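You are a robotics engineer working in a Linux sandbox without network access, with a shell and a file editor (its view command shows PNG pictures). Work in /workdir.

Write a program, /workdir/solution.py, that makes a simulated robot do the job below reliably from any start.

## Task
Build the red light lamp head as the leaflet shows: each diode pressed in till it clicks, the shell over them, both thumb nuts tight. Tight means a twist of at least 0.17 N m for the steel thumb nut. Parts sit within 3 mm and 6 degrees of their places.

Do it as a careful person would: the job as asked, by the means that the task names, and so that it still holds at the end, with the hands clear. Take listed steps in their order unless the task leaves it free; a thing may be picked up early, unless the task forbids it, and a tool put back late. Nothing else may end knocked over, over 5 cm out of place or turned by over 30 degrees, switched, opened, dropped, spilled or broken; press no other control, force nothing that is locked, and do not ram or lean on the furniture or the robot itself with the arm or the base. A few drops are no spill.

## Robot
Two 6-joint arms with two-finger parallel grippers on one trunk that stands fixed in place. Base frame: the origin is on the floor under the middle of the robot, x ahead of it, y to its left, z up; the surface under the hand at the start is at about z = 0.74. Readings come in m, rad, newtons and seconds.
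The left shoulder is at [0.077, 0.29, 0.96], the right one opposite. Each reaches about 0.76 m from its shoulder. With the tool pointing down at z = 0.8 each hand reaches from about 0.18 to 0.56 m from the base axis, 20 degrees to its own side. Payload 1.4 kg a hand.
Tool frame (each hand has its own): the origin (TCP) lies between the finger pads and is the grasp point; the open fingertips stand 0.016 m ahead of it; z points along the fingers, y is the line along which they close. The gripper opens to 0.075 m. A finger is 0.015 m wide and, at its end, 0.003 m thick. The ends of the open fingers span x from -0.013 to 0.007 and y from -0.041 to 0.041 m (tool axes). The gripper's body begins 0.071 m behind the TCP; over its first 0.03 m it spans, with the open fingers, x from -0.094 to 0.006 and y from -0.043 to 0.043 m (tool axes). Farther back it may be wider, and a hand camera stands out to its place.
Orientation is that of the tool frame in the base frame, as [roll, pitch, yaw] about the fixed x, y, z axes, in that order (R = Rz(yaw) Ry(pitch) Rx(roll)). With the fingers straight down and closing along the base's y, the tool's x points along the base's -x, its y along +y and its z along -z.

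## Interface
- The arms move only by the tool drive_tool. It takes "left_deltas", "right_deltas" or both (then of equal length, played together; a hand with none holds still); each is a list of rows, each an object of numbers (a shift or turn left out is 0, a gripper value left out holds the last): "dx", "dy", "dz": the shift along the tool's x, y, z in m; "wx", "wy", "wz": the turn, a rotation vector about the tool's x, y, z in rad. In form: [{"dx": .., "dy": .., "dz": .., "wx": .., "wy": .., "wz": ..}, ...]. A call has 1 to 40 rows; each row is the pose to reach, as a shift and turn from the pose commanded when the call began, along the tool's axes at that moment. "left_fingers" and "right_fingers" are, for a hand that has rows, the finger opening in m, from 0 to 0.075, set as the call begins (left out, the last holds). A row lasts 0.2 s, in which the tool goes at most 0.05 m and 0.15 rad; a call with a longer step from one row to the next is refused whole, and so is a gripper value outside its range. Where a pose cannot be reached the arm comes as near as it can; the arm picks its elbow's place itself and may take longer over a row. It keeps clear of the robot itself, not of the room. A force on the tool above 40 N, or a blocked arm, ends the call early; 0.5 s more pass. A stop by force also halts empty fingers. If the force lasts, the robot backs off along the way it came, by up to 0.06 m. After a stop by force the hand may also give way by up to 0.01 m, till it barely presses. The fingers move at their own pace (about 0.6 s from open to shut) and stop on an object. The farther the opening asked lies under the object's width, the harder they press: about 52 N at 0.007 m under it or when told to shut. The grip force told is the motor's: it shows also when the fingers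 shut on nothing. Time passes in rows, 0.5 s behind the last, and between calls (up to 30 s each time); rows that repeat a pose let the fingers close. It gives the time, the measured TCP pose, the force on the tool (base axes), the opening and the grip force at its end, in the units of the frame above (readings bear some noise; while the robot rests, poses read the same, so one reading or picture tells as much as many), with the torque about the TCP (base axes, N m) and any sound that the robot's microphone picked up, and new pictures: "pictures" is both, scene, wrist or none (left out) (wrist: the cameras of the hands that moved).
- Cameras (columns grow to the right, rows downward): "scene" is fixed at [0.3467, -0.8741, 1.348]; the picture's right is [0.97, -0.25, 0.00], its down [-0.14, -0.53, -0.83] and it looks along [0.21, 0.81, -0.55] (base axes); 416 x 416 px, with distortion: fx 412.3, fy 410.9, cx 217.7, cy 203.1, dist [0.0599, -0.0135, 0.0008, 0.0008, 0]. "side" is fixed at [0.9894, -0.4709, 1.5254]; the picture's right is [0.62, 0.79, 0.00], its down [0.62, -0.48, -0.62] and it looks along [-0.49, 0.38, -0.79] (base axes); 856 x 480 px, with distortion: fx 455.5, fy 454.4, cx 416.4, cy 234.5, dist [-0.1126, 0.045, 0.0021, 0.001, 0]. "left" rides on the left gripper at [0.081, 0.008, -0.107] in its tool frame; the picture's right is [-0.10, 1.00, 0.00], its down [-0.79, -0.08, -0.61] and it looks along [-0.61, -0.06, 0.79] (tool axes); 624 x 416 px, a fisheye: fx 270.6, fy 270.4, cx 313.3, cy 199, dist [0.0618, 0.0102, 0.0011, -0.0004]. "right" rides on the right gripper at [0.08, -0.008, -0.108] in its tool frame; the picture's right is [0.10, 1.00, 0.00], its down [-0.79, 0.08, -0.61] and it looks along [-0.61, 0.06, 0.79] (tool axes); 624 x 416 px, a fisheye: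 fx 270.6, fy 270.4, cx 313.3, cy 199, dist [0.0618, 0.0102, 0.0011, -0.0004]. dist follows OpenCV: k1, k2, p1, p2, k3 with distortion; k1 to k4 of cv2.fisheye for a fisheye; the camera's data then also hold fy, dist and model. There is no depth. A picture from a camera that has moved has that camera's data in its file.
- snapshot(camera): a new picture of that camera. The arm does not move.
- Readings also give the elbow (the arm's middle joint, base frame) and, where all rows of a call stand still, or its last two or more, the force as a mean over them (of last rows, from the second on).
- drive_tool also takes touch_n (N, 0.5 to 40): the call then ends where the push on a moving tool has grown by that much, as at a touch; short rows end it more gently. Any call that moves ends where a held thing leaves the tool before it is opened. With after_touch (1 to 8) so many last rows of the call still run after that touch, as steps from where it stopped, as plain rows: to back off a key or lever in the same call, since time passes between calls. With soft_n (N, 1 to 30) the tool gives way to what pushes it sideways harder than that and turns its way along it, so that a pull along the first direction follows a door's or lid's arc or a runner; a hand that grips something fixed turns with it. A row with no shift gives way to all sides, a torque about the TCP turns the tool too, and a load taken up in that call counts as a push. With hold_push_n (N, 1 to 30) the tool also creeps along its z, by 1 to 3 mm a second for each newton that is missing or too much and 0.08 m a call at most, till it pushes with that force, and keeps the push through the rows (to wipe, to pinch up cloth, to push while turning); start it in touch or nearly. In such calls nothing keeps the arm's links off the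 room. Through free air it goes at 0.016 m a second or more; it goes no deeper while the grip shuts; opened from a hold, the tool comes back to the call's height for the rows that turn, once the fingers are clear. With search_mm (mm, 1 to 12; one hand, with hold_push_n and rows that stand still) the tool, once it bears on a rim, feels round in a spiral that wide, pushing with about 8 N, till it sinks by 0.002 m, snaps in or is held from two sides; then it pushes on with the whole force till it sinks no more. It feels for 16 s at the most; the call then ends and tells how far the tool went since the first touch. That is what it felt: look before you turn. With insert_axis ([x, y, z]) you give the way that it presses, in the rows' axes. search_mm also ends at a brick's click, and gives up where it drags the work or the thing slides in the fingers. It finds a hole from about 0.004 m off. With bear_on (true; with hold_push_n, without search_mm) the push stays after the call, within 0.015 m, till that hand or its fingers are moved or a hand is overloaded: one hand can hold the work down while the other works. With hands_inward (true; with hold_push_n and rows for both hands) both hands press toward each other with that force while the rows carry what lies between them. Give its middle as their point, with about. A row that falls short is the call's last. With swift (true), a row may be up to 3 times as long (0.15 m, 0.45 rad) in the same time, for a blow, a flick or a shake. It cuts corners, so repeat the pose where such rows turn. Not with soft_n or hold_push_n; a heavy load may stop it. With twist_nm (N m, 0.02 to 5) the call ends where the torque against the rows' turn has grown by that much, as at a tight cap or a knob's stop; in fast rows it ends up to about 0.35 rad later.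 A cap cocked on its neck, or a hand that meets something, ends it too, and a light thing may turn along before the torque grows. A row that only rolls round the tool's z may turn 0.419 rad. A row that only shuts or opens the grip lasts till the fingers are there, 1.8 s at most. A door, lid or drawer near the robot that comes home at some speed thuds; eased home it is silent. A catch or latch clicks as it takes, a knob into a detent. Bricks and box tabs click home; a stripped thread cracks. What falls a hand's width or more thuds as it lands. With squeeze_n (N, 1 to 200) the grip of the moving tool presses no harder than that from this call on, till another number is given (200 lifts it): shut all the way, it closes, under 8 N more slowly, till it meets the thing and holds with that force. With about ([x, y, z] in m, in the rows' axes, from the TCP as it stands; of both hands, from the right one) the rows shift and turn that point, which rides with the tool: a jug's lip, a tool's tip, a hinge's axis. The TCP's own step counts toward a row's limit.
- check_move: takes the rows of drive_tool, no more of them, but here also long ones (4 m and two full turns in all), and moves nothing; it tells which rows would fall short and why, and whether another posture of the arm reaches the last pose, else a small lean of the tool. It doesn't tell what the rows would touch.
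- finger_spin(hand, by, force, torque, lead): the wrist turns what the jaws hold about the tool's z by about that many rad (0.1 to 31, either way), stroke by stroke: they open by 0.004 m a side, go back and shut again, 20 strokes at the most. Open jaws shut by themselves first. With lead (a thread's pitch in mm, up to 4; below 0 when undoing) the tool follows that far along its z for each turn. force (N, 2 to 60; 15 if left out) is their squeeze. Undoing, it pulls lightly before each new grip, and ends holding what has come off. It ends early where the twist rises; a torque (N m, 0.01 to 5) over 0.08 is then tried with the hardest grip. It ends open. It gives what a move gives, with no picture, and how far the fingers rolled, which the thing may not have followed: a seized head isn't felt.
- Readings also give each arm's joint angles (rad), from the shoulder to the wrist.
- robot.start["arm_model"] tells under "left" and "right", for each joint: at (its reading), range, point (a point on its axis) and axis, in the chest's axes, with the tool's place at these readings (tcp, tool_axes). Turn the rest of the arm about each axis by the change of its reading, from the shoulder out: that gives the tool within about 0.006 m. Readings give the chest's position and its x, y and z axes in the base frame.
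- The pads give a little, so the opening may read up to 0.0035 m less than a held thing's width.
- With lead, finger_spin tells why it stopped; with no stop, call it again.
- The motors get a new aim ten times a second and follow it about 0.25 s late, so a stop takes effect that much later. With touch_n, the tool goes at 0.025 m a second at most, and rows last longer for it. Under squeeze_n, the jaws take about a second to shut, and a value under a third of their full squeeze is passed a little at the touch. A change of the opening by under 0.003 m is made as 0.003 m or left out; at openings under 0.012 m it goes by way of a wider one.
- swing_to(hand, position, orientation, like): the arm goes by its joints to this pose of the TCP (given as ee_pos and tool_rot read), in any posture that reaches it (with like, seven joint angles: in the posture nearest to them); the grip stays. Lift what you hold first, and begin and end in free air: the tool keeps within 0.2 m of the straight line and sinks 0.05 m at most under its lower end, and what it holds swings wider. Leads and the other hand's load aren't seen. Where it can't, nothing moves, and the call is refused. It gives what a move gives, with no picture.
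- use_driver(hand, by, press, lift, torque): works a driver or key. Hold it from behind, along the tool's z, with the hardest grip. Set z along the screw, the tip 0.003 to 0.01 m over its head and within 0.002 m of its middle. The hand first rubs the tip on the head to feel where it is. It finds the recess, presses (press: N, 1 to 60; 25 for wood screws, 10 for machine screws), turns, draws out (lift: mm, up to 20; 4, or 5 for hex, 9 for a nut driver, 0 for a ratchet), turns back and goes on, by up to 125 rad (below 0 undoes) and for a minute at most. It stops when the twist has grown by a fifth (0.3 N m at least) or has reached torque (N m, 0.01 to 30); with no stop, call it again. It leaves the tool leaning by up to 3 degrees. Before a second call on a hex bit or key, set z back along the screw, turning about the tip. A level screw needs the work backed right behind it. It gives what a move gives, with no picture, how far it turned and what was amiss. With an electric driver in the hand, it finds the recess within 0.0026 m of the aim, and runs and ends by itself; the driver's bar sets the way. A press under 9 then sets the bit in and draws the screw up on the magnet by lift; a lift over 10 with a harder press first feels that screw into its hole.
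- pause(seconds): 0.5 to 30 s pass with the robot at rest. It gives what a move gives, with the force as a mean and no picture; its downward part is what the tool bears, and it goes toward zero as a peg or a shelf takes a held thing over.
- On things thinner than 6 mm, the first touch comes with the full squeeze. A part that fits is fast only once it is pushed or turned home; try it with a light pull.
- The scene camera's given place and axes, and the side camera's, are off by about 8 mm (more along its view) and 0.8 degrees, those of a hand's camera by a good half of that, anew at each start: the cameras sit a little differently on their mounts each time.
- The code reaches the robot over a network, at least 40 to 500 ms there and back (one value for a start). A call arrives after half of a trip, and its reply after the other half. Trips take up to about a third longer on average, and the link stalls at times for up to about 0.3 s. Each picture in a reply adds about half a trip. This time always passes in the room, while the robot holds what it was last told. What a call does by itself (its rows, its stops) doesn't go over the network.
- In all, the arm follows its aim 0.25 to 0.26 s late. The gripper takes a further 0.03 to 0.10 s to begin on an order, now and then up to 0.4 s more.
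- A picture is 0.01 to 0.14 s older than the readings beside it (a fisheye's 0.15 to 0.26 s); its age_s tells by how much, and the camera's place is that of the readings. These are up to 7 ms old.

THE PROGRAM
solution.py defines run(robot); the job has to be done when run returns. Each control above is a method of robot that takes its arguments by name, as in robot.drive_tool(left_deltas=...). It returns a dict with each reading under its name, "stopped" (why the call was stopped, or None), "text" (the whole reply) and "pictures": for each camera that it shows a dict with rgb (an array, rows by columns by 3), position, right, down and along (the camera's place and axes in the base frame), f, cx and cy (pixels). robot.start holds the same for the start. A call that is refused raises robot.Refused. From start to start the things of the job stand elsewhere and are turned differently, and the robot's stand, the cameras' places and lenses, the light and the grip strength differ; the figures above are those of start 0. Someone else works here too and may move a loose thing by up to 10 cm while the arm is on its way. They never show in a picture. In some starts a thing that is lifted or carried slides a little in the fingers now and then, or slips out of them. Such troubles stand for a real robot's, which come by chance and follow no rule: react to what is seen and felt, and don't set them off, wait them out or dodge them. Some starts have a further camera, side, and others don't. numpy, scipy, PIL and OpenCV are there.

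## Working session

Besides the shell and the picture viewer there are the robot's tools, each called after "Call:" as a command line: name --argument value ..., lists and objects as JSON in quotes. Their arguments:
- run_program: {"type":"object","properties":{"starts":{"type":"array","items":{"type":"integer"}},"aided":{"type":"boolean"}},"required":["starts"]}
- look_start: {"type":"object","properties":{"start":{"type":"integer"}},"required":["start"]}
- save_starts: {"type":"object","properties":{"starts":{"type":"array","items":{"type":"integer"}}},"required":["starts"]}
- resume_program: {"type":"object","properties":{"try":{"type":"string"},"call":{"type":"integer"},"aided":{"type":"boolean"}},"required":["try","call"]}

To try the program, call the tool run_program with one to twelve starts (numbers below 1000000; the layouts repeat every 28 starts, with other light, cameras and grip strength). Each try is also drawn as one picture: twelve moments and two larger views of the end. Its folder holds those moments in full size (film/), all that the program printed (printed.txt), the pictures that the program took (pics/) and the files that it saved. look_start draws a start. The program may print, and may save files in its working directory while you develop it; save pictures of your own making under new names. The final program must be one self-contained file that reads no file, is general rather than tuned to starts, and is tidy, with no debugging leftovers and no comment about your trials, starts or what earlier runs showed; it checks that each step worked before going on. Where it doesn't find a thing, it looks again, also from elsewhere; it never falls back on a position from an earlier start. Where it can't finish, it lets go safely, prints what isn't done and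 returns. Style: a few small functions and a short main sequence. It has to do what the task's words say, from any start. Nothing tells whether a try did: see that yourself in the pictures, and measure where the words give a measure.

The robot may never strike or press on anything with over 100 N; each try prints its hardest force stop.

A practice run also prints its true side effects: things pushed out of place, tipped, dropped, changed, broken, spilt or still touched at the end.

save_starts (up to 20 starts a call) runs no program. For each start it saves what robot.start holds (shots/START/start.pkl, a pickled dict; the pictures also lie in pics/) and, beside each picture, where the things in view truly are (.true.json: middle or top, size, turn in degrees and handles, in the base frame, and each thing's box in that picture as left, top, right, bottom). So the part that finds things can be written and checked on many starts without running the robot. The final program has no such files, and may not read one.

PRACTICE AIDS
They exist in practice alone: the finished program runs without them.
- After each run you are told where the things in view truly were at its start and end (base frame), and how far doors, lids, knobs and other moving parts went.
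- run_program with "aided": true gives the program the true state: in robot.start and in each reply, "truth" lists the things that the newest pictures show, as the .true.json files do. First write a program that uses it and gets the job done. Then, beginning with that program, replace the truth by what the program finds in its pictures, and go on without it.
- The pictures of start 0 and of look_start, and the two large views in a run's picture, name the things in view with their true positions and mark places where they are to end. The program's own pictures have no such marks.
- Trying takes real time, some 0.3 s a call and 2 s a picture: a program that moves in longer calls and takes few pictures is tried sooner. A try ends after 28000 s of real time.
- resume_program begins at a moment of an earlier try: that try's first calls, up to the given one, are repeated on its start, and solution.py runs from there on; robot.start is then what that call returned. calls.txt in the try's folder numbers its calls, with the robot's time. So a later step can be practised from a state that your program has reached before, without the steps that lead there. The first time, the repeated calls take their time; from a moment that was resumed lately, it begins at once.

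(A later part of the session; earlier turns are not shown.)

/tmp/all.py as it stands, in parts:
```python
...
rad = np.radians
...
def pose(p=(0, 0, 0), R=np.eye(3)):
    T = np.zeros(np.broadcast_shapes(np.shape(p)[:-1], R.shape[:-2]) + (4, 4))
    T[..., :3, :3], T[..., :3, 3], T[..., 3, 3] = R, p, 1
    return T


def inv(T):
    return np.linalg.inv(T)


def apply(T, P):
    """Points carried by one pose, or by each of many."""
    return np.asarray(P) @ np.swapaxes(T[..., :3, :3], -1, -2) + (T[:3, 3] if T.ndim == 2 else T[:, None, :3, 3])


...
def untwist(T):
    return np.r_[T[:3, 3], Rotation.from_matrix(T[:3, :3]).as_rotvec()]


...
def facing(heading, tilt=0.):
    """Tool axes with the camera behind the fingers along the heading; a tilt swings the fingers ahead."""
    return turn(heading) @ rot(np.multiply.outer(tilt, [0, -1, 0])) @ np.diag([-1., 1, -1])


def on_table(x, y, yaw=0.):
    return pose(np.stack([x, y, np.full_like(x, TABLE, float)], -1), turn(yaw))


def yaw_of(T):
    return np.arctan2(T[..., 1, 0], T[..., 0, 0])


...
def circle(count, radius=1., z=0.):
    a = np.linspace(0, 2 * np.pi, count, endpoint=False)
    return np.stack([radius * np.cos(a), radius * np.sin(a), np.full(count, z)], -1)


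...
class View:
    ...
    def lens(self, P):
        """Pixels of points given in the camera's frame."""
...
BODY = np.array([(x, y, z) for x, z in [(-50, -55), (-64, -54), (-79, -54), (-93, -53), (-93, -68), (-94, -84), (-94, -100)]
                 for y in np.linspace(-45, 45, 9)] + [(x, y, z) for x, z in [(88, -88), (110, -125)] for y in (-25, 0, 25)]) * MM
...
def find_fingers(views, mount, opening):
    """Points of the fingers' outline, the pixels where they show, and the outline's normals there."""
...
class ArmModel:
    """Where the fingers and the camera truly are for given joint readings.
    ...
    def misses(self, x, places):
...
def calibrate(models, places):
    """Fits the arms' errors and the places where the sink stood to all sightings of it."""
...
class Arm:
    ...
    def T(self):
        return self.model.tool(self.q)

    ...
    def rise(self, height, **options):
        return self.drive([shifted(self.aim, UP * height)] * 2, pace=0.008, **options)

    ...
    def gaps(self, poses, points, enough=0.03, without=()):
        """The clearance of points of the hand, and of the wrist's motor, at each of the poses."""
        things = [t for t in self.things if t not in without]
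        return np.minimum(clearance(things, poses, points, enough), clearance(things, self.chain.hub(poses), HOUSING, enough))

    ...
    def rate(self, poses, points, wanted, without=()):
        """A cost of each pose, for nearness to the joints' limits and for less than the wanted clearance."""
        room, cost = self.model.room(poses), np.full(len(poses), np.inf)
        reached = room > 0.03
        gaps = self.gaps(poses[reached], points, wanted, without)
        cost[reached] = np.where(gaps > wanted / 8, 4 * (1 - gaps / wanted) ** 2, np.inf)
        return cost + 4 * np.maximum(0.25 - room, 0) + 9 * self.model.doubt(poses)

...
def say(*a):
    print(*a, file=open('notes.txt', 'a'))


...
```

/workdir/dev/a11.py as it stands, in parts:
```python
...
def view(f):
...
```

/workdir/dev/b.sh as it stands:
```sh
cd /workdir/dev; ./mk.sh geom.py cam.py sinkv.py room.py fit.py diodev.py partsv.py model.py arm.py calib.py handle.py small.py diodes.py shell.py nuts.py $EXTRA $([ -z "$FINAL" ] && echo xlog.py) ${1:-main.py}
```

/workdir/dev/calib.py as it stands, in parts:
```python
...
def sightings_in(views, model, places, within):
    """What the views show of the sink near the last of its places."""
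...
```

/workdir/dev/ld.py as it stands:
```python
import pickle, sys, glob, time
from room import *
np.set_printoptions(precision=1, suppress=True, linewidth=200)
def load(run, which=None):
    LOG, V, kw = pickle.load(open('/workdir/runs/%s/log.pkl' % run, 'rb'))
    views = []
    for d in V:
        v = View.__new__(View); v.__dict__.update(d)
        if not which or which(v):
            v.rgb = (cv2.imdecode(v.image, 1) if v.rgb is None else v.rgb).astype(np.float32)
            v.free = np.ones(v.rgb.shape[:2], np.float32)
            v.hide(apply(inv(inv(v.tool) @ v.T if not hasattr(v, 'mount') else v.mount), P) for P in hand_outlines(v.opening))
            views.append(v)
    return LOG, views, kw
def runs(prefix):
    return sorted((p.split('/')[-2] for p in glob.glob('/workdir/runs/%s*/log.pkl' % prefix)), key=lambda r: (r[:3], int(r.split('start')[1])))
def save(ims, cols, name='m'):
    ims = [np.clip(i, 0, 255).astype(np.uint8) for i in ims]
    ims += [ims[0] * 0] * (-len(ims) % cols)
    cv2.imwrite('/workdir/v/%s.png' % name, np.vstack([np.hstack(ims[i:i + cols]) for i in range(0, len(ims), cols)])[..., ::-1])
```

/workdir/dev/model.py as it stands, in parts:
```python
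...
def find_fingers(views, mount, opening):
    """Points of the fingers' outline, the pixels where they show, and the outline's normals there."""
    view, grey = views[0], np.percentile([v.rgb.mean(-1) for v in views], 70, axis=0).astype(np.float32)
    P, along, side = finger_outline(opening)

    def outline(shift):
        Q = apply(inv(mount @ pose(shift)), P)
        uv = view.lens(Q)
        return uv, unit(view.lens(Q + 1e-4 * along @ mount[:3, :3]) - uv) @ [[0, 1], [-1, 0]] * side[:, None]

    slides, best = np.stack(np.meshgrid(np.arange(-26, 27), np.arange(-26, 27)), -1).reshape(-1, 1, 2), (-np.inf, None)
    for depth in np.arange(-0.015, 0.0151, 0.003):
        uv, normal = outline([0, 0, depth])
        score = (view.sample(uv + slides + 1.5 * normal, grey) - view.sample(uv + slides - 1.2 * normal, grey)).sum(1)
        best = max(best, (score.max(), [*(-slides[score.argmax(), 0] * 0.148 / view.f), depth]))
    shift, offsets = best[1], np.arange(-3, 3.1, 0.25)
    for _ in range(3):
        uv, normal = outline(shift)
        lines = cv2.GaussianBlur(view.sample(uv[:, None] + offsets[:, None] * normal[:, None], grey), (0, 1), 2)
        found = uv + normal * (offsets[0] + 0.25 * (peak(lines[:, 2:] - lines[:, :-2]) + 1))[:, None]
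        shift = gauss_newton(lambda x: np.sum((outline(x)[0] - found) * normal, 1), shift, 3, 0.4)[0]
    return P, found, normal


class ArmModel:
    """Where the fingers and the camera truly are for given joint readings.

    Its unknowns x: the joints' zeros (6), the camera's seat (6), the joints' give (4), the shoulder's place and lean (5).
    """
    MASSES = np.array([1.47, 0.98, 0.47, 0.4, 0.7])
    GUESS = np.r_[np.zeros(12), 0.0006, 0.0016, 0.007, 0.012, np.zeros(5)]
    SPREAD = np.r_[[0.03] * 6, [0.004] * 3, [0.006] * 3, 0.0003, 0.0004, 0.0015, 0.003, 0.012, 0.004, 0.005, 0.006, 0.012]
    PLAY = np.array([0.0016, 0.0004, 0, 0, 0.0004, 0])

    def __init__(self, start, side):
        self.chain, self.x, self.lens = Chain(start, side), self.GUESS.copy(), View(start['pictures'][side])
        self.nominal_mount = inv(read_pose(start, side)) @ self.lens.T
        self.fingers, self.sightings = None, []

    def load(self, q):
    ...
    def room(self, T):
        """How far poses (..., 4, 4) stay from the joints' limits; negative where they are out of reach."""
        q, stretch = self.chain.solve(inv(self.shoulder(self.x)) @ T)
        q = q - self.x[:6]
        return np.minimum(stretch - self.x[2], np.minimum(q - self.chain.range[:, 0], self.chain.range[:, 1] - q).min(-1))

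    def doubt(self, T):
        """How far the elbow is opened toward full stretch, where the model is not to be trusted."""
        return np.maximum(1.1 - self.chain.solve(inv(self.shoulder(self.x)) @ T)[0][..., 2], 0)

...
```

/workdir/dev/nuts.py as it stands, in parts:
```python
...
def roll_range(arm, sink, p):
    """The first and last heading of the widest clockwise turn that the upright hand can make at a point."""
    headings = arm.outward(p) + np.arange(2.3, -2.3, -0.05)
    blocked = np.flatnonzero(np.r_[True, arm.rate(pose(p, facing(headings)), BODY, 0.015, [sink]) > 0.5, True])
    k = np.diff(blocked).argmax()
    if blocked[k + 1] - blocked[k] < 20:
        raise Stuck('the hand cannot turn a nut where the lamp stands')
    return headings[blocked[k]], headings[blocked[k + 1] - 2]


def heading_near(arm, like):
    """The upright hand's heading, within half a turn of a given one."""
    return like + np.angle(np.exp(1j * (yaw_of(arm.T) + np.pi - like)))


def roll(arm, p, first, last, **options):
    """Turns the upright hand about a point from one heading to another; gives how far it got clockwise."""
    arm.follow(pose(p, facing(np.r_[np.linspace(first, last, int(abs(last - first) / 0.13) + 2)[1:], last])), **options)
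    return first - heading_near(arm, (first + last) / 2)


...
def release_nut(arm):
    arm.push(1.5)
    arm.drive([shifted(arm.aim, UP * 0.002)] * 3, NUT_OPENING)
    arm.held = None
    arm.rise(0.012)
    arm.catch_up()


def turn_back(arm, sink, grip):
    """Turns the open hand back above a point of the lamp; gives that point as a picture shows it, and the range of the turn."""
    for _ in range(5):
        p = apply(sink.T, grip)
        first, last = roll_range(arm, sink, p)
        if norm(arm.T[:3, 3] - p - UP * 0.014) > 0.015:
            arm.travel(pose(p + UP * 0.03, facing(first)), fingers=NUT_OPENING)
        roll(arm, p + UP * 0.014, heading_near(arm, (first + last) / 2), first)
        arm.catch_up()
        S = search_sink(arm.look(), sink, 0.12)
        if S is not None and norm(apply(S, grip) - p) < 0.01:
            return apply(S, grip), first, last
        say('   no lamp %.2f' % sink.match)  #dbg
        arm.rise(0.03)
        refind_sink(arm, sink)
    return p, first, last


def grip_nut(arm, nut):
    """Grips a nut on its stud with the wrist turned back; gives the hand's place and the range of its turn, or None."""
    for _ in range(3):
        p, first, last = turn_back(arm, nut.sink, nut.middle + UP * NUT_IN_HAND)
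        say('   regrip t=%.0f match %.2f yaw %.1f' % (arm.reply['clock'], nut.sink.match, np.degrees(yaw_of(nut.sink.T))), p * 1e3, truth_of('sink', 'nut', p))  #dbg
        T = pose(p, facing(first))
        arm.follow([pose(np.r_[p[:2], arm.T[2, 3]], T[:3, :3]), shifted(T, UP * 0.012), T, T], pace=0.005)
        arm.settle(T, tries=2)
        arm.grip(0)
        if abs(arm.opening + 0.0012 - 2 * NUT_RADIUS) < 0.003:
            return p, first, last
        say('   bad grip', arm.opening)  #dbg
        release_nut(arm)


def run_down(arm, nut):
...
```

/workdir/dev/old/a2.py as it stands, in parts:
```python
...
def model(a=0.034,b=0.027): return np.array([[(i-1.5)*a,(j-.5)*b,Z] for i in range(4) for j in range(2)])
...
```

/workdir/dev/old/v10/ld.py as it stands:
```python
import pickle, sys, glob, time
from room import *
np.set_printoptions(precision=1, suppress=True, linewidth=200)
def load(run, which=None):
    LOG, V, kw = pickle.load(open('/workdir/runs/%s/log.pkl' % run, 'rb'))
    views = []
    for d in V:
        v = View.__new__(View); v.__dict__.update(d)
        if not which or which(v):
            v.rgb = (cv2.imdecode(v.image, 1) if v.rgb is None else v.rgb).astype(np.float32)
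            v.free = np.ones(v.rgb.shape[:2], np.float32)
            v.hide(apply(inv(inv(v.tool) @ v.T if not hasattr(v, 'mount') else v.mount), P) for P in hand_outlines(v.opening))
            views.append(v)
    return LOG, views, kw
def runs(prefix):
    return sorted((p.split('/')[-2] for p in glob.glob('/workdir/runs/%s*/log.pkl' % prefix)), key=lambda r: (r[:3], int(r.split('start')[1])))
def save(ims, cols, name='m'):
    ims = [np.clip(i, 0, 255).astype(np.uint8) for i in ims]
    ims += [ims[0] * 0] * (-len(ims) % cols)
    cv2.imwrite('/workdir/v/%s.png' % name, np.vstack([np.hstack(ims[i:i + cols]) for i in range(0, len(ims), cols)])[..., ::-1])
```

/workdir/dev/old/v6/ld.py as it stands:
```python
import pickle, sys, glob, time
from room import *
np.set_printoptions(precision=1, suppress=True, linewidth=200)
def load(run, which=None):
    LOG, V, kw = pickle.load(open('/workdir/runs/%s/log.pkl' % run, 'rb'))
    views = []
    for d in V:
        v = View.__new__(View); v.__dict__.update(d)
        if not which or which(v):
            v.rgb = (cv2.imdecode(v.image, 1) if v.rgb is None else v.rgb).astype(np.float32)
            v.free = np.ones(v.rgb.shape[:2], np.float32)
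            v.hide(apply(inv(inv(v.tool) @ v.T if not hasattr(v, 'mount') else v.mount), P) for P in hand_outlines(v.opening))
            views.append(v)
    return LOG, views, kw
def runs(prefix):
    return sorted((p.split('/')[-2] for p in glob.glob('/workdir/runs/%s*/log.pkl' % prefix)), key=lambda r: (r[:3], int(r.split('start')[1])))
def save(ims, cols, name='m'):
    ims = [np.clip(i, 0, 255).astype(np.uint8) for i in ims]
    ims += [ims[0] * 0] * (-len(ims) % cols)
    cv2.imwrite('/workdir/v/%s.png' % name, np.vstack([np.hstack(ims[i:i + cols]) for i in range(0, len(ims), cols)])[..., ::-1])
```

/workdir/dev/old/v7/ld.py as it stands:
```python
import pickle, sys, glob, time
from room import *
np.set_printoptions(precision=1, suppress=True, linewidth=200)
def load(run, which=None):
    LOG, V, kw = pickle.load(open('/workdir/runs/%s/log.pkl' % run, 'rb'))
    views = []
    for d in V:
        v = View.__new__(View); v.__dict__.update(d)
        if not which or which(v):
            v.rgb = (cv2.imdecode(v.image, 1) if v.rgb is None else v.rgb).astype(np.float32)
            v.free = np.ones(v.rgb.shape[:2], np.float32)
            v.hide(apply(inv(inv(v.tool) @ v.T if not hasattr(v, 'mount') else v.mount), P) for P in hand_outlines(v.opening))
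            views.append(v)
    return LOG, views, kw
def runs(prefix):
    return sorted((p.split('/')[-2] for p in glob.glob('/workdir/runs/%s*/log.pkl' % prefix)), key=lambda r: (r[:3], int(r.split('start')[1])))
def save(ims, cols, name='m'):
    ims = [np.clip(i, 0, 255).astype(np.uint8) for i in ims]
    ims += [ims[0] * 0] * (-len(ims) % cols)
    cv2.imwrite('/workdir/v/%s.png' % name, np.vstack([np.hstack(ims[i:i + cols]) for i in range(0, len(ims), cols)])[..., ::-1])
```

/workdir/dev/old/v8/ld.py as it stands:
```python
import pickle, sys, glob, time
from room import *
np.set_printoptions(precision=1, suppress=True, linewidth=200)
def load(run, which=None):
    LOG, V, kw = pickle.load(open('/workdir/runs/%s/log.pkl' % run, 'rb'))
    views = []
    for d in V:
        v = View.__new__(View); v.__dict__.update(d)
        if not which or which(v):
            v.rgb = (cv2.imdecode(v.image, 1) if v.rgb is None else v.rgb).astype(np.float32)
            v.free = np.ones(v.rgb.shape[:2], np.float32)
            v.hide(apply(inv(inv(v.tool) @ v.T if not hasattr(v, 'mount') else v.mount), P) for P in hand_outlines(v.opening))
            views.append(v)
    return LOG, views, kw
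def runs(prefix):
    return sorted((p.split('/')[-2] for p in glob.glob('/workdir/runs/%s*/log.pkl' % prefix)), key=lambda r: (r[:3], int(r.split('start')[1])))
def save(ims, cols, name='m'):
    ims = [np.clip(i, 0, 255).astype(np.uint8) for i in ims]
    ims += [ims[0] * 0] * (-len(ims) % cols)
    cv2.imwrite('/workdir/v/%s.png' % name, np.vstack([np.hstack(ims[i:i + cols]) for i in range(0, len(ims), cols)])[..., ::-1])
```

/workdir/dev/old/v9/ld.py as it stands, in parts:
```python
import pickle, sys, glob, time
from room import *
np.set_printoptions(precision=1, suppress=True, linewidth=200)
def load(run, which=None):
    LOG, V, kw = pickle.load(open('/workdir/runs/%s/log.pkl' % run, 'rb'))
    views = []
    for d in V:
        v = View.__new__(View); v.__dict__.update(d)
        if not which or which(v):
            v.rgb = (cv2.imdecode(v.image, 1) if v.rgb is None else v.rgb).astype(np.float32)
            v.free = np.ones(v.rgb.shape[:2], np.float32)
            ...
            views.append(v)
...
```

```bash
cd /workdir/dev && grep -h "^cal" ../runs/04[02]*/notes.txt ../runs/03[4-9]*/notes.txt | grep -o "([0-9]*, [0-9]*, [0-9]*, [0-9.]*)" | tr -d '(),' | awk '$2>0{printf "%.1f\n",$4}' | sort | uniq -c; python3 - <<'E'
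from ld import *
LOG,V,kw=load('042_start113')
for v in V: print(v.n,v.tag,v.side,'%.0f'%v.clock,end=' | ')
L=[v for v in V if v.side=='left' and v.tag=='recal']
save([v.rgb for v in L[:9]],3)
E
```

```text
      1 0.6
     18 0.7
     93 0.8
     91 0.9
     27 1.0
      2 1.1
      2 1.2
      1 2.1
      1 2.2
      1 2.3
      1 2.4
0 cal left 6 | 1 cal right 6 | 2 cal right 13 | 3 cal right 16 | 4 cal right 20 | 5 cal right 24 | 6 cal right 26 | 7 cal right 28 | 8 cal right 33 | 9 cal right 35 | 10 cal right 38 | 11 sink right 44 | 12 sink right 46 | 13 sink right 49 | 14 sink right 52 | 15 sink right 55 | 16 sink right 59 | 17 sink right 67 | 18 sink right 74 | 19 sink right 94 | 20 recal right 96 | 21 recal right 98 | 22 recal right 102 | 23 recal right 106 | 24 recal right 110 | 25 recal right 114 | 26 recal left 124 | 27 recal left 128 | 28 recal left 130 | 29 recal left 133 | 30 recal left 135 | 31 recal left 138 | 32 recal left 140 | 33 recal left 144 | 34 recal left 145 | 35 recal right 160 | 36 recal right 163 | 37 recal right 167 | 38 recal right 170 | 39 recal right 173 | 40 recal right 177 | 41 recal left 187 | 42 recal left 190 | 43 recal left 193 | 44 recal left 197 | 45 recal left 200 | 46 recal left 202 | 47 recal left 206 | 48 recal left 209 | 49 recal left 213 | 50 recal right 228 | 51 recal right 230 | 52 recal right 236 | 53 recal right 240 | 54 recal right 242 | 55 recal right 246 | 56 recal left 256 | 57 recal left 259 | 58 recal left 261 | 59 recal left 264 | 60 recal left 267 | 61 recal left 269 | 62 recal left 274 | 63 recal left 276 | 64 recal left 279 | 65 recal right 294 | 66 recal right 298 | 67 recal right 302 | 68 recal right 307 | 69 recal right 311 | 70 recal right 314 | 71 recal left 324 | 72 recal left 326 | 73 recal left 329 | 74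 recal left 332 | 75 recal left 334 | 76 recal left 336 | 77 recal left 340 | 78 recal left 344 | 79 recal left 348 | 
```

View /workdir/v/m.png

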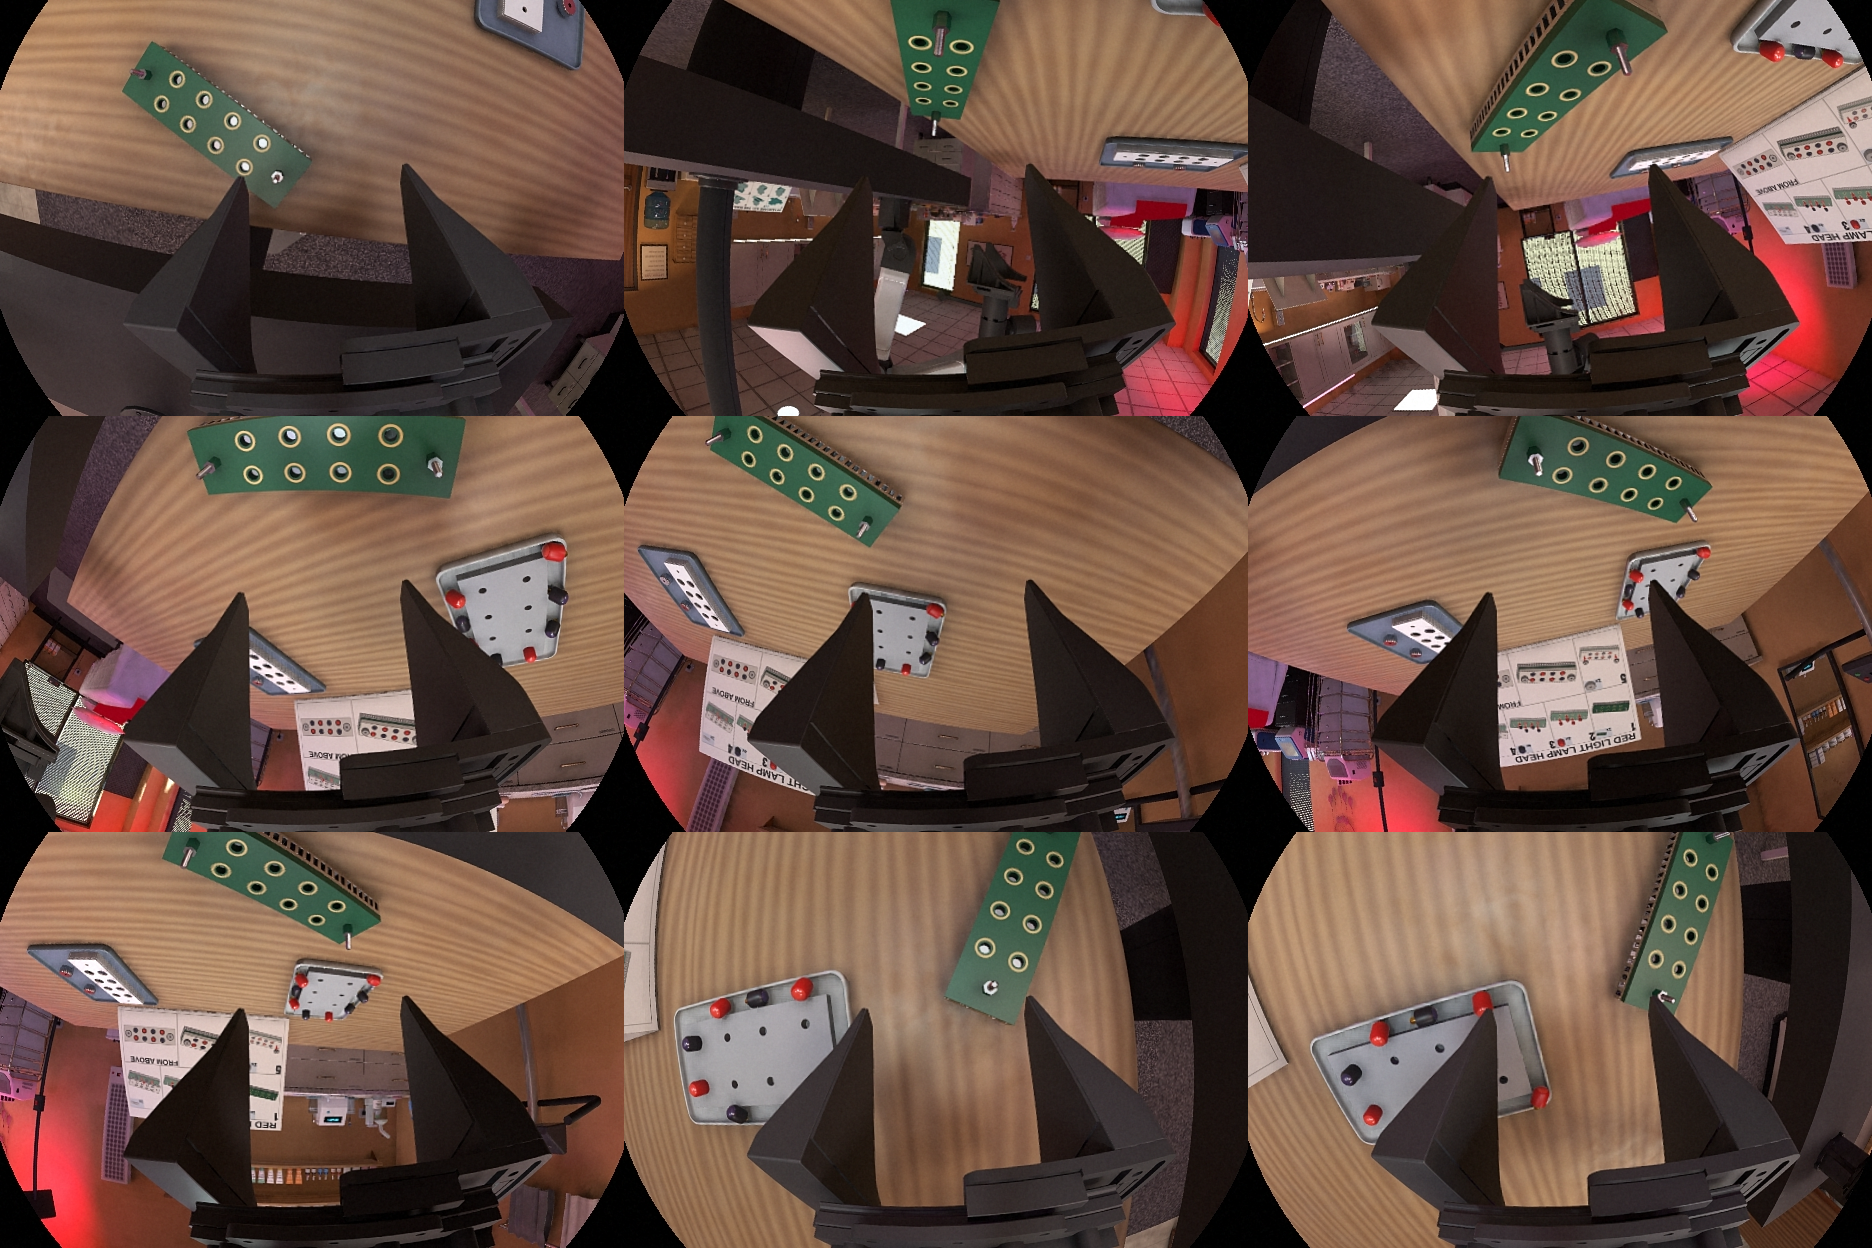

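Call:
save_starts --starts '[113,115]'

```text
shots/113: start.pkl, pics/000_scene.true.json, pics/000_right.true.json, pics/000_left.true.json, pics/000_side.true.json
shots/115: start.pkl, pics/000_scene.true.json, pics/000_right.true.json, pics/000_left.true.json, pics/000_side.true.json
```

```bash
cd /workdir/dev && cat > a54.py <<'E'
from ld import *
import builtins; builtins.say=print
from calib import *
np.set_printoptions(precision=1, suppress=True, linewidth=220)
LOG,V,kw=load('042_start113')
st=pickle.load(open('/workdir/shots/113/start.pkl','rb'))
for side,sets in (('left',[V[26:35],V[41:50]]),('right',[V[21:26]+V[36:41]])):
  for views in sets:
    m=ArmModel(st,side); m.fingers=find_fingers(views,m.nominal_mount,.075)
    places=[on_table(.2876,-.0422,rad(60.5))]
    for within in (.07,.012,.004):
        m.sightings=sightings_in(views,m,places,within); places=calibrate([m],places)
    r=m.misses(m.x,places); n=len(m.sightings)*6
    print(side,r.std(),places[0][:2,3]*1e3); print(r[:n].reshape(-1,6).T); print('fingers',r[n:-21]); print('prior',r[-21:]); print(m.x*1e3)
    print('mount',untwist(m.nominal_mount)*1e3)
E
sleep 5; python3 a54.py
```

```text
left 2.1782195009630505 [277.7 -45.8]
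[[ 0.4  0.2 -1.2  1.4 -0.7 -0.8  2.   0.2 -1.6]
 [ 2.8  0.4 -1.2 -1.   0.6 -1.5 -0.   0.5 -0.7]
 [-0.2  2.5 -0.2 -0.8  0.2 -0.8  1.  -1.7 -0.4]
 [-2.2 -0.4  0.1  0.2 -0.3  0.4  0.2 -0.4  0.2]
 [-1.4 -1.9 -2.3 -0.   1.   1.1  1.3  1.9 -0.1]
 [-0.2  1.7  1.7 -2.3  0.5 -0.1 -0.4  0.3 -1.6]]
fingers [ 0.7  0.5  0.2  0.1  0.6  0.7  0.8  0.2  0.1  1.9 -0.7 -1.4 -1.  -0.3 -0.6 -0.1  0.3  0.7  0.8  0.4  0.6 -1.1 -1.  -1.1  9.2 -1.1  5.6 -1.1 -0.8  9.7  6.7 -0.1  0.6 -5.4 -2.8 -3.8 -0.4 -2.3 -3.8 -8.4  2.7 -5.4]
prior [ 0.   0.1 -0.3  1.1  0.1  1.6 -0.8 -0.8  4.  -1.3 -0.9  1.5  0.1 -0.2 -0.6 -0.3  0.  -0.  -0.6  0.2 -1. ]
[  0.3   2.9  -7.9  32.2   3.5  48.5  -3.2  -3.2  16.   -7.6  -5.5   9.3   0.6   1.5   6.2  11.1   0.   -0.   -3.    1.2 -11.9]
mount [  80.     8.2 -107.5 -496.5 -547.3 1602.4]
left 2.1413805976812816 [275.6 -44.6]
[[-0.   0.4  0.3 -0.8  0.7 -0.6 -0.5  0.6 -0.5]
 [ 4.6  0.5  0.4 -2.1 -0.2 -0.9 -2.4 -0.4  0.7]
 [ 0.   0.3 -2.   4.5 -1.  -0.1 -3.2  2.2 -0.5]
 [-4.8 -1.6 -1.8  0.4  0.3  0.8  1.2  0.2 -1.7]
 [-2.8 -5.5 -0.5 -6.6 -0.4  1.1  2.   4.2  3.3]
 [ 0.5  2.9 -2.2  1.9  0.1 -0.4 -1.7 -0.  -0.7]]
fingers [ 0.1  0.1  0.2 -0.2 -0.1  0.3  0.3 -0.2 -0.   2.1 -0.8 -1.4 -0.8 -0.6 -0.9 -0.5 -0.1  0.2  0.4 -0.3 -0.1  5.4  3.6  2.8  0.5 -0.2 -1.4 -2.7  4.1 -2.4  4.1 -0.7 -3.9 -2.   2.3  1.3 -1.5 -6.4 -0.5  2.7 -7.4 -4.6]
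prior [ 0.   0.2 -0.3  1.2  0.   1.6 -0.6 -1.1  3.4 -2.7 -1.   1.2  0.  -0.2 -1.7 -0.4  0.   0.  -0.5  0.5 -0.8]
[  0.5   7.2  -9.4  34.7   0.9  47.7  -2.4  -4.2  13.5 -16.1  -6.3   6.9   0.6   1.5   4.5  10.9   0.    0.   -2.7   2.7 -10. ]
mount [  80.     8.2 -107.5 -496.5 -547.3 1602.4]
right 0.8210630950712493 [296.4 -44.4]
[[-0.9 -0.6  2.2 -0.5  0.  -0.   0.3  0.4 -0.1  1.3]
 [ 0.7 -0.2 -0.1  1.6  0.9  0.3 -0.8 -1.7  1.1  0.3]
 [-1.   0.3  1.   0.6 -1.5 -0.5  1.9 -1.2  0.7  0.1]
 [ 1.2 -1.   1.4 -2.8 -0.5  0.9 -1.1  2.2  0.3 -2.6]
 [-0.5 -0.1 -0.2  1.3 -0.7 -0.5 -0.7  0.1 -0.8  0.7]
 [-0.2  0.1  0.1  1.2 -0.3  0.2 -0.5 -1.  -0.2  0.8]]
fingers [-0.  -0.1 -0.   0.  -0.1 -0.7 -0.2 -0.5  0.3  0.9  0.1  0.5  0.5  0.4 -0.1 -0.   0.9  0.1  0.4 -0.5  0.  -0.1 -0.7 -0.  -0.1 -0.5  0.1 -0.5 -0.1  0.1  1.1  0.4 -0.   0.2  0.6 -0.   0.2  0.2 -0.   0.3  0.4  0.5]
prior [ 0.   0.2  0.1 -2.2 -0.2 -1.3  0.9 -0.3  0.4  0.9  0.2  0.1 -1.4 -0.9  0.8  0.4 -0.   0.   1.  -0.6 -0.8]
[  0.6   6.8   3.8 -66.4  -6.6 -39.3   3.5  -1.2   1.8   5.6   1.    0.5   0.2   1.3   8.2  13.3  -0.    0.    5.2  -3.4  -9.8]
mount [  80.2   -8.3 -108.4 -533.5 -484.3 1416.2]
```

```bash
cd /workdir/dev && cat > a55.py <<'E'
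from ld import *
import builtins; builtins.say=print
from calib import *
np.set_printoptions(precision=1, suppress=True, linewidth=220)
LOG,V,kw=load('042_start113')
st=pickle.load(open('/workdir/shots/113/start.pkl','rb'))
ims=[]
for side,views in (('left',V[26:35]),('right',V[2:11])):
    m=ArmModel(st,side); P,found,normal=find_fingers(views,m.nominal_mount,.075)
    grey=np.percentile([v.rgb.mean(-1) for v in views],70,axis=0).astype(np.float32)
    im=cv2.resize(np.dstack([grey]*3)[130:330,150:480]*1.5,None,fx=3,fy=3,interpolation=cv2.INTER_CUBIC)
    for uv,c in ((views[0].lens(apply(inv(m.nominal_mount),P)),(0,255,0)),(found,(255,0,0))):
        for u in uv: cv2.circle(im,tuple(((u-[150,130]+.5)*3).astype(int).tolist()),2,c,-1)
    ims.append(im); print(views[0].c,views[0].f,views[0].opening)
save(ims,2)
E
python3 a55.py
```

```text
[313.3 199. ] [270.6 270.4] 0.075
[313.3 199. ] [270.6 270.4] 0.075
```

View /workdir/v/m.png

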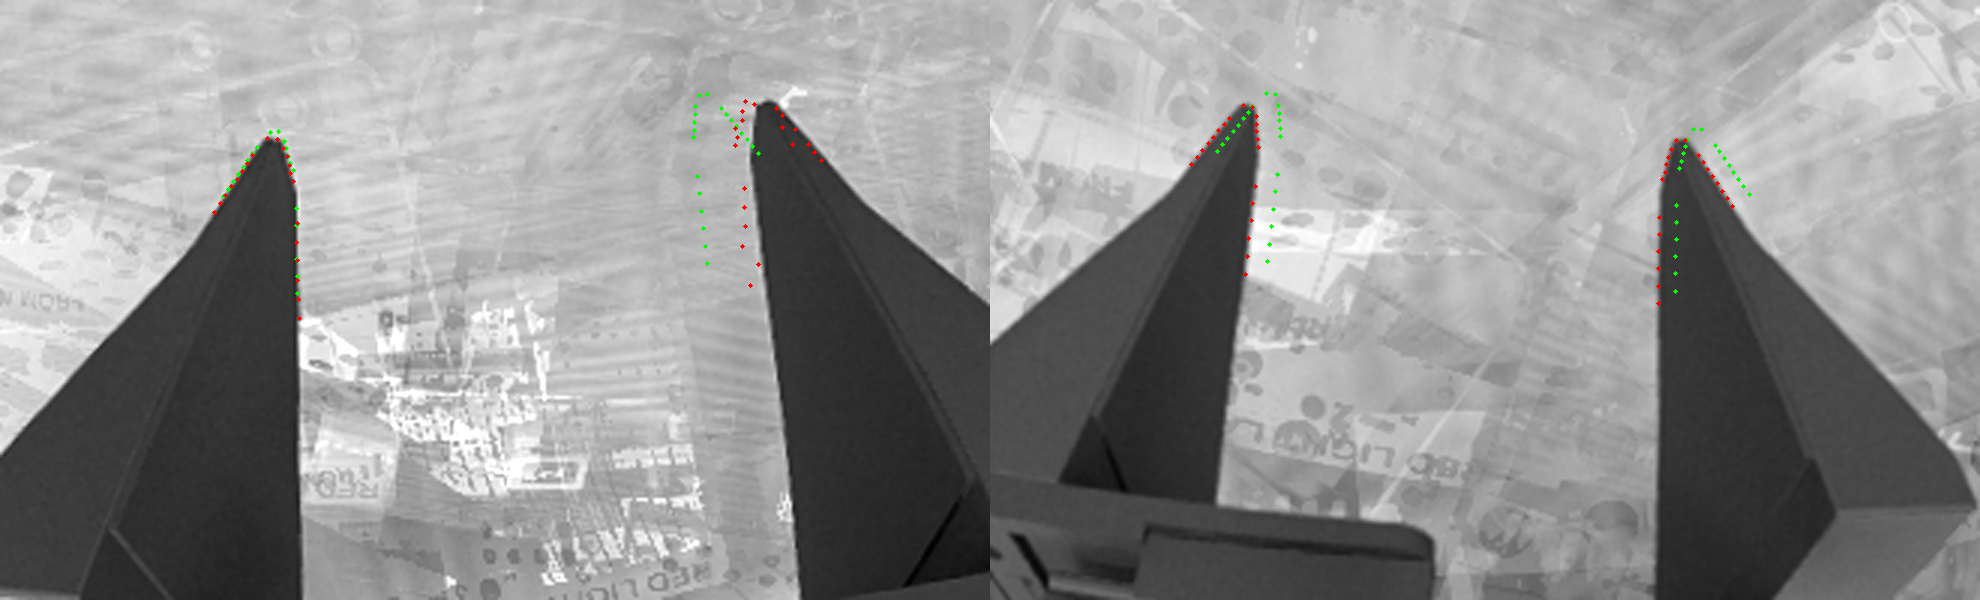

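```bash
cd /workdir/dev && cat > a56.py <<'E'
from ld import *
X=[]
for r in sum((runs(p) for p in ('034','035','036','039','040','042')),[]):
    kw=pickle.load(open('/workdir/runs/%s/log.pkl'%r,'rb'))[2]
    if '113' not in r: X+=list(kw['models'])
X=np.array(X)*1e3; print(len(X)); print('mean',X.mean(0)); print('std ',X.std(0)); print('min ',X.min(0)); print('max ',X.max(0)); print(np.sort(X[:,8]))
E
python3 a56.py; grep -h "out of reach" ../runs/03[4-9]*/notes.txt ../runs/04[02]*/notes.txt | cut -c1-200 | grep -v "nut1. \['right" | head; grep -rn "the commanded" ../runs/*/printed.txt | head -3 | cut -c1-600
```

```text
102
mean [  0.6  11.   -7.1   4.5   1.2   0.2   0.3  -0.8   0.3  -3.2   1.4   0.2   0.1   1.5   8.4  13.7  -0.    0.    1.4   0.7 -11.8]
std  [ 9.9  8.5  6.  36.4 20.3 35.8  2.5  2.7  6.1  5.1  4.8  4.9  0.2  0.1  1.1  1.7  4.6  2.3  1.8  4.4  6.3]
min  [-22.6  -9.8 -20.8 -60.9 -38.5 -96.5  -4.4  -8.1 -16.1 -17.6 -11.5 -11.7  -0.5   1.3   5.4   9.5 -10.1  -8.7  -3.7  -8.3 -24.5]
max  [ 25.6  30.5   6.6 111.9  68.9  86.6   6.    4.5  17.    9.5  12.3  10.8   0.6   1.8  11.4  20.8  10.1   8.7   7.   11.    3.9]
[-16.1 -15.4 -14.1 -13.  -12.9 -12.2  -9.4  -8.7  -7.3  -7.1  -6.8  -6.7  -6.6  -5.4  -5.2  -4.9  -4.9  -4.9  -4.6  -4.5  -4.3  -3.6  -3.2  -3.2  -3.2  -2.8  -2.8  -2.6  -2.4  -2.2  -2.2  -2.1  -2.1
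  -2.1  -1.9  -1.3  -1.2  -1.   -0.8  -0.8  -0.7  -0.6  -0.5  -0.3  -0.3  -0.3  -0.2  -0.1   0.2   0.2   0.3   0.4   0.4   0.6   0.7   0.8   0.8   0.8   1.    1.    1.    1.3   1.8   2.    2.2   2.3
   2.4   2.5   2.8   2.9   2.9   3.1   3.1   3.3   3.4   3.7   4.    4.1   4.4   4.6   4.7   4.8   4.9   5.1   5.5   5.9   6.4   7.6   7.7   8.5   8.5   8.8   8.9   9.1   9.1   9.4   9.6   9.7  10.3
  11.9  14.   17. ]
   [t=2238.8 nut1] ["left hand out of reach, approached as far as the arm can: row 20 (row 20: the arm would meet the robot's body; short by 0.006 m and 0.017 rad)"]
```

```bash
cd /workdir/dev && python3 - <<'E'
s=open('model.py').read()
s=s.replace("np.arange(-26, 27), np.arange(-26, 27)","np.arange(-34, 35), np.arange(-34, 35)")
s=s.replace("np.arange(-0.015, 0.0151, 0.003)","np.arange(-0.03, 0.031, 0.002)")
s=s.replace("-slides[score.argmax(), 0] * 0.148 / view.f","-slides[score.argmax(), 0] * (0.148 - depth) / view.f")
s=s.replace("[[0.03] * 6, [0.004] * 3, [0.006] * 3,","[[0.03] * 6, 0.004, 0.004, 0.008, [0.006] * 3,")
open('model.py','w').write(s)
s=open('nuts.py').read()
s=s.replace('''    blocked = np.flatnonzero(np.r_[True, arm.rate(pose(p, facing(headings)), BODY, 0.015, [sink]) > 0.5, True])
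''','''    poses = pose(p, facing(headings))
    free = (arm.model.room(poses) > 0.125) & (arm.model.doubt(poses) < 0.3) & (arm.gaps(poses, BODY, 0.015, [sink]) > 0.01)
    blocked = np.flatnonzero(np.r_[True, ~free, True])
''')
s=s.replace('''def heading_near(arm, like):
    """The upright hand's heading, within half a turn of a given one."""
    return like + np.angle(np.exp(1j * (yaw_of(arm.T) + np.pi - like)))
''','''def heading_of(arm):
    """The upright hand's heading, within half a turn of the way from the shoulder to it."""
    outward = arm.outward(arm.T[:3, 3])
    return outward + np.angle(np.exp(1j * (yaw_of(arm.T) + np.pi - outward)))
''')
s=s.replace("first - heading_near(arm, (first + last) / 2)","first - heading_of(arm)")
s=s.replace("heading_near(arm, (first + last) / 2), first)","heading_of(arm), first)")
s=s.replace('''        say('   bad grip', arm.opening)  #dbg
        release_nut(arm)
''','''        say('   bad grip', arm.opening)  #dbg
        release_nut(arm)
        arm.rise(0.03)
''')
s=s.replace('''    """Grips a nut on its stud with the wrist turned back; gives the hand's place and the range of its turn, or None."""
    for _ in range(3):''','''    """Grips a nut on its stud with the wrist turned back; gives the hand's place and the range of its turn, or None."""
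    for _ in range(4):''')
open('nuts.py','w').write(s)
E
grep -n heading_near *.py | grep -v "^a\|^x"; python3 a54.py | grep -A1 "^left\|^right\|fingers\|prior" | cut -c1-200; sed -n '66,82p' ../runs/042_start116/notes.txt | cut -c1-220; echo; sed -n '176,190p;274,284p' ../runs/042_start111/notes.txt | cut -c1-200; echo; sed -n '186,197p' ../runs/042_start118/notes.txt | cut -c1-200
```

```text
left 0.8881007128499309 [279.1 -47.7]
[[-0.3  1.8  0.6  2.1 -1.3 -1.5  1.2  0.2 -2.2]
--
fingers [ 0.2  0.3 -0.1 -0.6 -0.1 -0.3 -0.2 -0.1 -0.   1.6  0.1 -0.4 -0.6  0.2  0.1  0.1  0.3  0.3  0.5  0.4  0.5 -0.4 -0.6 -0.4 -0.7 -0.8 -0.2 -0.4 -0.3  0.5  2.9  0.5 -0.2 -0.1  0.6 -0.4 -0.4  0.   
prior [-0.   0.4 -0.4  1.   0.1  0.9 -1.4 -0.8  2.3 -0.5  0.9 -0.9 -1.3 -0.2  0.6  0.6  0.   0.  -0.3 -0.  -1.2]
[ -0.   11.5 -12.6  31.2   2.1  28.2  -5.5  -3.4  18.8  -2.8   5.1  -5.3   0.2   1.5   7.9  13.8   0.    0.   -1.3  -0.2 -13.9]
--
left 0.8990683815666249 [278.2 -47.5]
[[ 1.1  1.7 -1.3  0.6  0.3 -1.  -0.2 -0.5 -0.6]
--
fingers [ 0.2  0.3 -0.4 -0.4 -0.2 -0.5 -0.3 -0.2 -0.   1.7  0.2 -0.3 -0.6  0.2 -0.   0.1  0.2  0.1  0.4 -0.4  0.9 -0.4 -0.4 -0.5 -0.7 -0.7 -0.4 -0.4 -0.4  0.3  2.9  0.6 -0.1 -0.2  0.4 -0.3 -0.4  0.1  
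prior [ 0.   0.4 -0.3  0.9  0.   0.9 -1.4 -0.8  2.4 -0.3  0.8 -0.9 -1.9  0.2  1.   0.3 -0.  -0.   0.1  0.3 -1.1]
[  0.4  13.2 -10.2  26.    0.8  25.9  -5.5  -3.2  18.8  -1.5   5.   -5.2   0.    1.7   8.5  12.8  -0.   -0.    0.4   1.5 -12.9]
--
right 0.8222847704455079 [296.4 -44.4]
[[-0.8 -0.6  2.2 -0.5  0.  -0.   0.3  0.4 -0.1  1.3]
--
fingers [ 0.  -0.2  0.   0.  -0.  -0.8 -0.2 -0.5  0.3  0.9  0.   0.4  0.5  0.4 -0.2  0.1  0.9  0.   0.5 -0.4 -0.  -0.1 -0.7 -0.  -0.1 -0.5  0.1 -0.5 -0.1  0.1  1.1  0.4 -0.   0.2  0.6 -0.   0.2  0.3 -
prior [ 0.   0.2  0.1 -2.2 -0.2 -1.3  0.9 -0.3  0.2  0.9  0.2  0.1 -1.4 -0.9  0.8  0.5 -0.  -0.   1.  -0.6 -0.8]
[  0.6   6.7   3.9 -66.5  -6.6 -39.2   3.5  -1.2   1.8   5.6   1.    0.4   0.2   1.3   8.2  13.4  -0.   -0.    5.1  -3.4  -9.8]
tray 0.93 0.57 [485.8  54. ]
dish 0.89 0.81 [ 490.9 -351.5]
shell 0.79 [ 492.5 -323.9  751.5] [-0.2  0.5 57. ]
nut 0.93 collar 0.06 [ 492.  -397.8  751. ]
nut 0.93 collar -0.00 [ 532.3 -398.4  751. ]
nut 0.61 collar 0.19 [545.4 131.3 747. ]
survey t=635 [('b', 463, 76, 757, 1.01), ('b', 489, 144, 748, 1.0), ('b', 557, 31, 757, 1.01), ('b', 403, -1, 754, 0.75)]
tray 0.93 0.57 [485.7  53.5]
dish 0.87 0.76 [ 490.9 -351. ]
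shell 0.78 [ 492.5 -323.1  751.5] [-0.3  0.2 57. ]
nut 0.88 collar 0.05 [ 491.6 -397.5  751. ]
nut 0.98 collar 0.09 [ 531.7 -398.1  751. ]
survey t=706 [('b', 464, 77, 757, 0.98), ('r', 543, 139, 747, 0.94), ('b', 557, 32, 758, 0.92), ('b', 403, 0, 754, 0.88), ('b', 490, 144, 748, 0.96), ('b', 481, 131, 761, 0.93)]
d7 t=729 v108 red [541.8 140.7 749. ] tilt 90 az 91 m 0.81 tries 0 
   plan left lean -40 at [ 1.1  0.  12.8] w 0.016 0.014 tilt 50 roll -1 cost 2.5 of 2.7
   take: seen shift [ 0.2  0.1 -0.1] miss [-0.1 -0.4 -0.3  0.3  0.2  0.2] F [0.7 1.1 0.2]
   stage at [300. 120.] heading 45 axis 0.0 cost 0.4

   dropped [ 0.8 -0.6  7. ] [0.6 1.1 9.2]
   stage at [ 320. -200.] heading 60 axis 0.0 cost 0.2
   down: miss [-0.2 -1.5  0.3  0.4  0.   0. ] dz -0.3 F [-0.4 -0.7 -0.7]
bench [302.4 -16.7 740. ] -120.09713342072591 0.474748654840479
nut 0.99 collar 0.01 [ 391.1 -238.9  747. ]
tipped nut 0.014 0.60 [ 390.  -233.6  750.6] [-0.9 -7.1  6.9] 1
   not found [ 321.5 -200.6  746.7]
nut 0.97 collar 0.00 [ 518.8 -421.9  751. ]
nut0 t=1192 v145 steel [ 518.8 -421.9  751. ] tilt 0 az 0 m 0.97 tries 0 
   plan right lean 0 at [ 0.   0.  13.5] w 0.0246 0.014 tilt -0 roll 0 cost 0.6 of 0.7
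   take: seen shift [-0.  -0.6  0.1] miss [-0.1 -1.1  1.4  0.1  0.   0.2] F [0.8 0.3 0.3]
   stage at [ 320. -200.] heading 15 axis 0.0 cost 0.2
   down: miss [-0.3 -0.5 -1.7  0.  -0.1  0.1] dz 1.7 F [ 0.2  0.2 -0.5]
nut 0.94 collar 0.02 [ 319.5 -200.2  747. ]
nut0 t=1220 v148 steel [ 319.5 -200.2  747. ] tilt 0 az 0 m 0.94 tries -2 
DONE nut real 2639
bench [304.2 -17.6 740. ] -123.31206916460584 0.474748654840479
tray 0.88 0.63 [545.6  45.3]
dish 0.92 0.83 [ 543.7 -377.8]
nut 0.96 collar 0.07 [ 398.6 -244.9  747. ]
survey t=1780 []
nut 0.97 collar 0.01 [ 399.  -245.2  747. ]
nut1 t=1798 v194 steel [ 399.  -245.2  747. ] tilt 0 az 0 m 0.97 tries 0 
   plan right lean 0 at [ 0.   0.  13.5] w 0.0246 0.014 tilt -0 roll 0 cost 0.6 of 0.7
   take: seen shift [ 0.5  1.2 -0.2] miss [-0.2  0.1  0.3  0.1 -0.2  0.2] F [-0.8  0.9  0.3]
   stage at [ 320. -200.] heading -60 axis 0.0 cost 0.1

   step 0.19 turned 37.1 twist 0.02 [-2.3  1.  -4.1] [-2.8 -4.6 14.6] open 22.9
   step 0.19 turned 37.3 twist 0.02 [-1.9  1.5 -4.4] [-3.7 -4.6 15.4] open 22.9
   step 0.19 turned 37.5 twist 0.06 [-1.6  1.5 -4.7] [-3.5 -4.  16.5] open 22.9
   step 0.19 turned 37.7 twist 0.07 [-1.   2.  -4.6] [-5.3 -4.9 16.8] open 22.9
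   step 0.19 turned 37.9 twist 0.24 [ 1.8  2.6 -4.9] [-6.5 -7.2 13.7] open 22.9
   travel missed [10.9  6.2  4.5] [349.   25.9 834.2] [  54.9   38.5   86.1   53.6   89.6 -109.1]
   no lamp 0.70
   regrip t=1517 match 0.71 yaw -130.3 [362.5  30.2 803.7] []
   step 0.18 turned 38.1 twist 0.14 [ 0.2 -1.7 -3.4] [-3.9 -0.5 13.4] open 22.9
   step 0.19 turned 38.3 twist 0.32 [ 0.3 -1.6 -4. ] [-2.8  0.9 17.3] open 22.9
DONE nut real 2233
bench [311.8 -28.9 740. ] -130.68438994480817 0.4788069440492758
```

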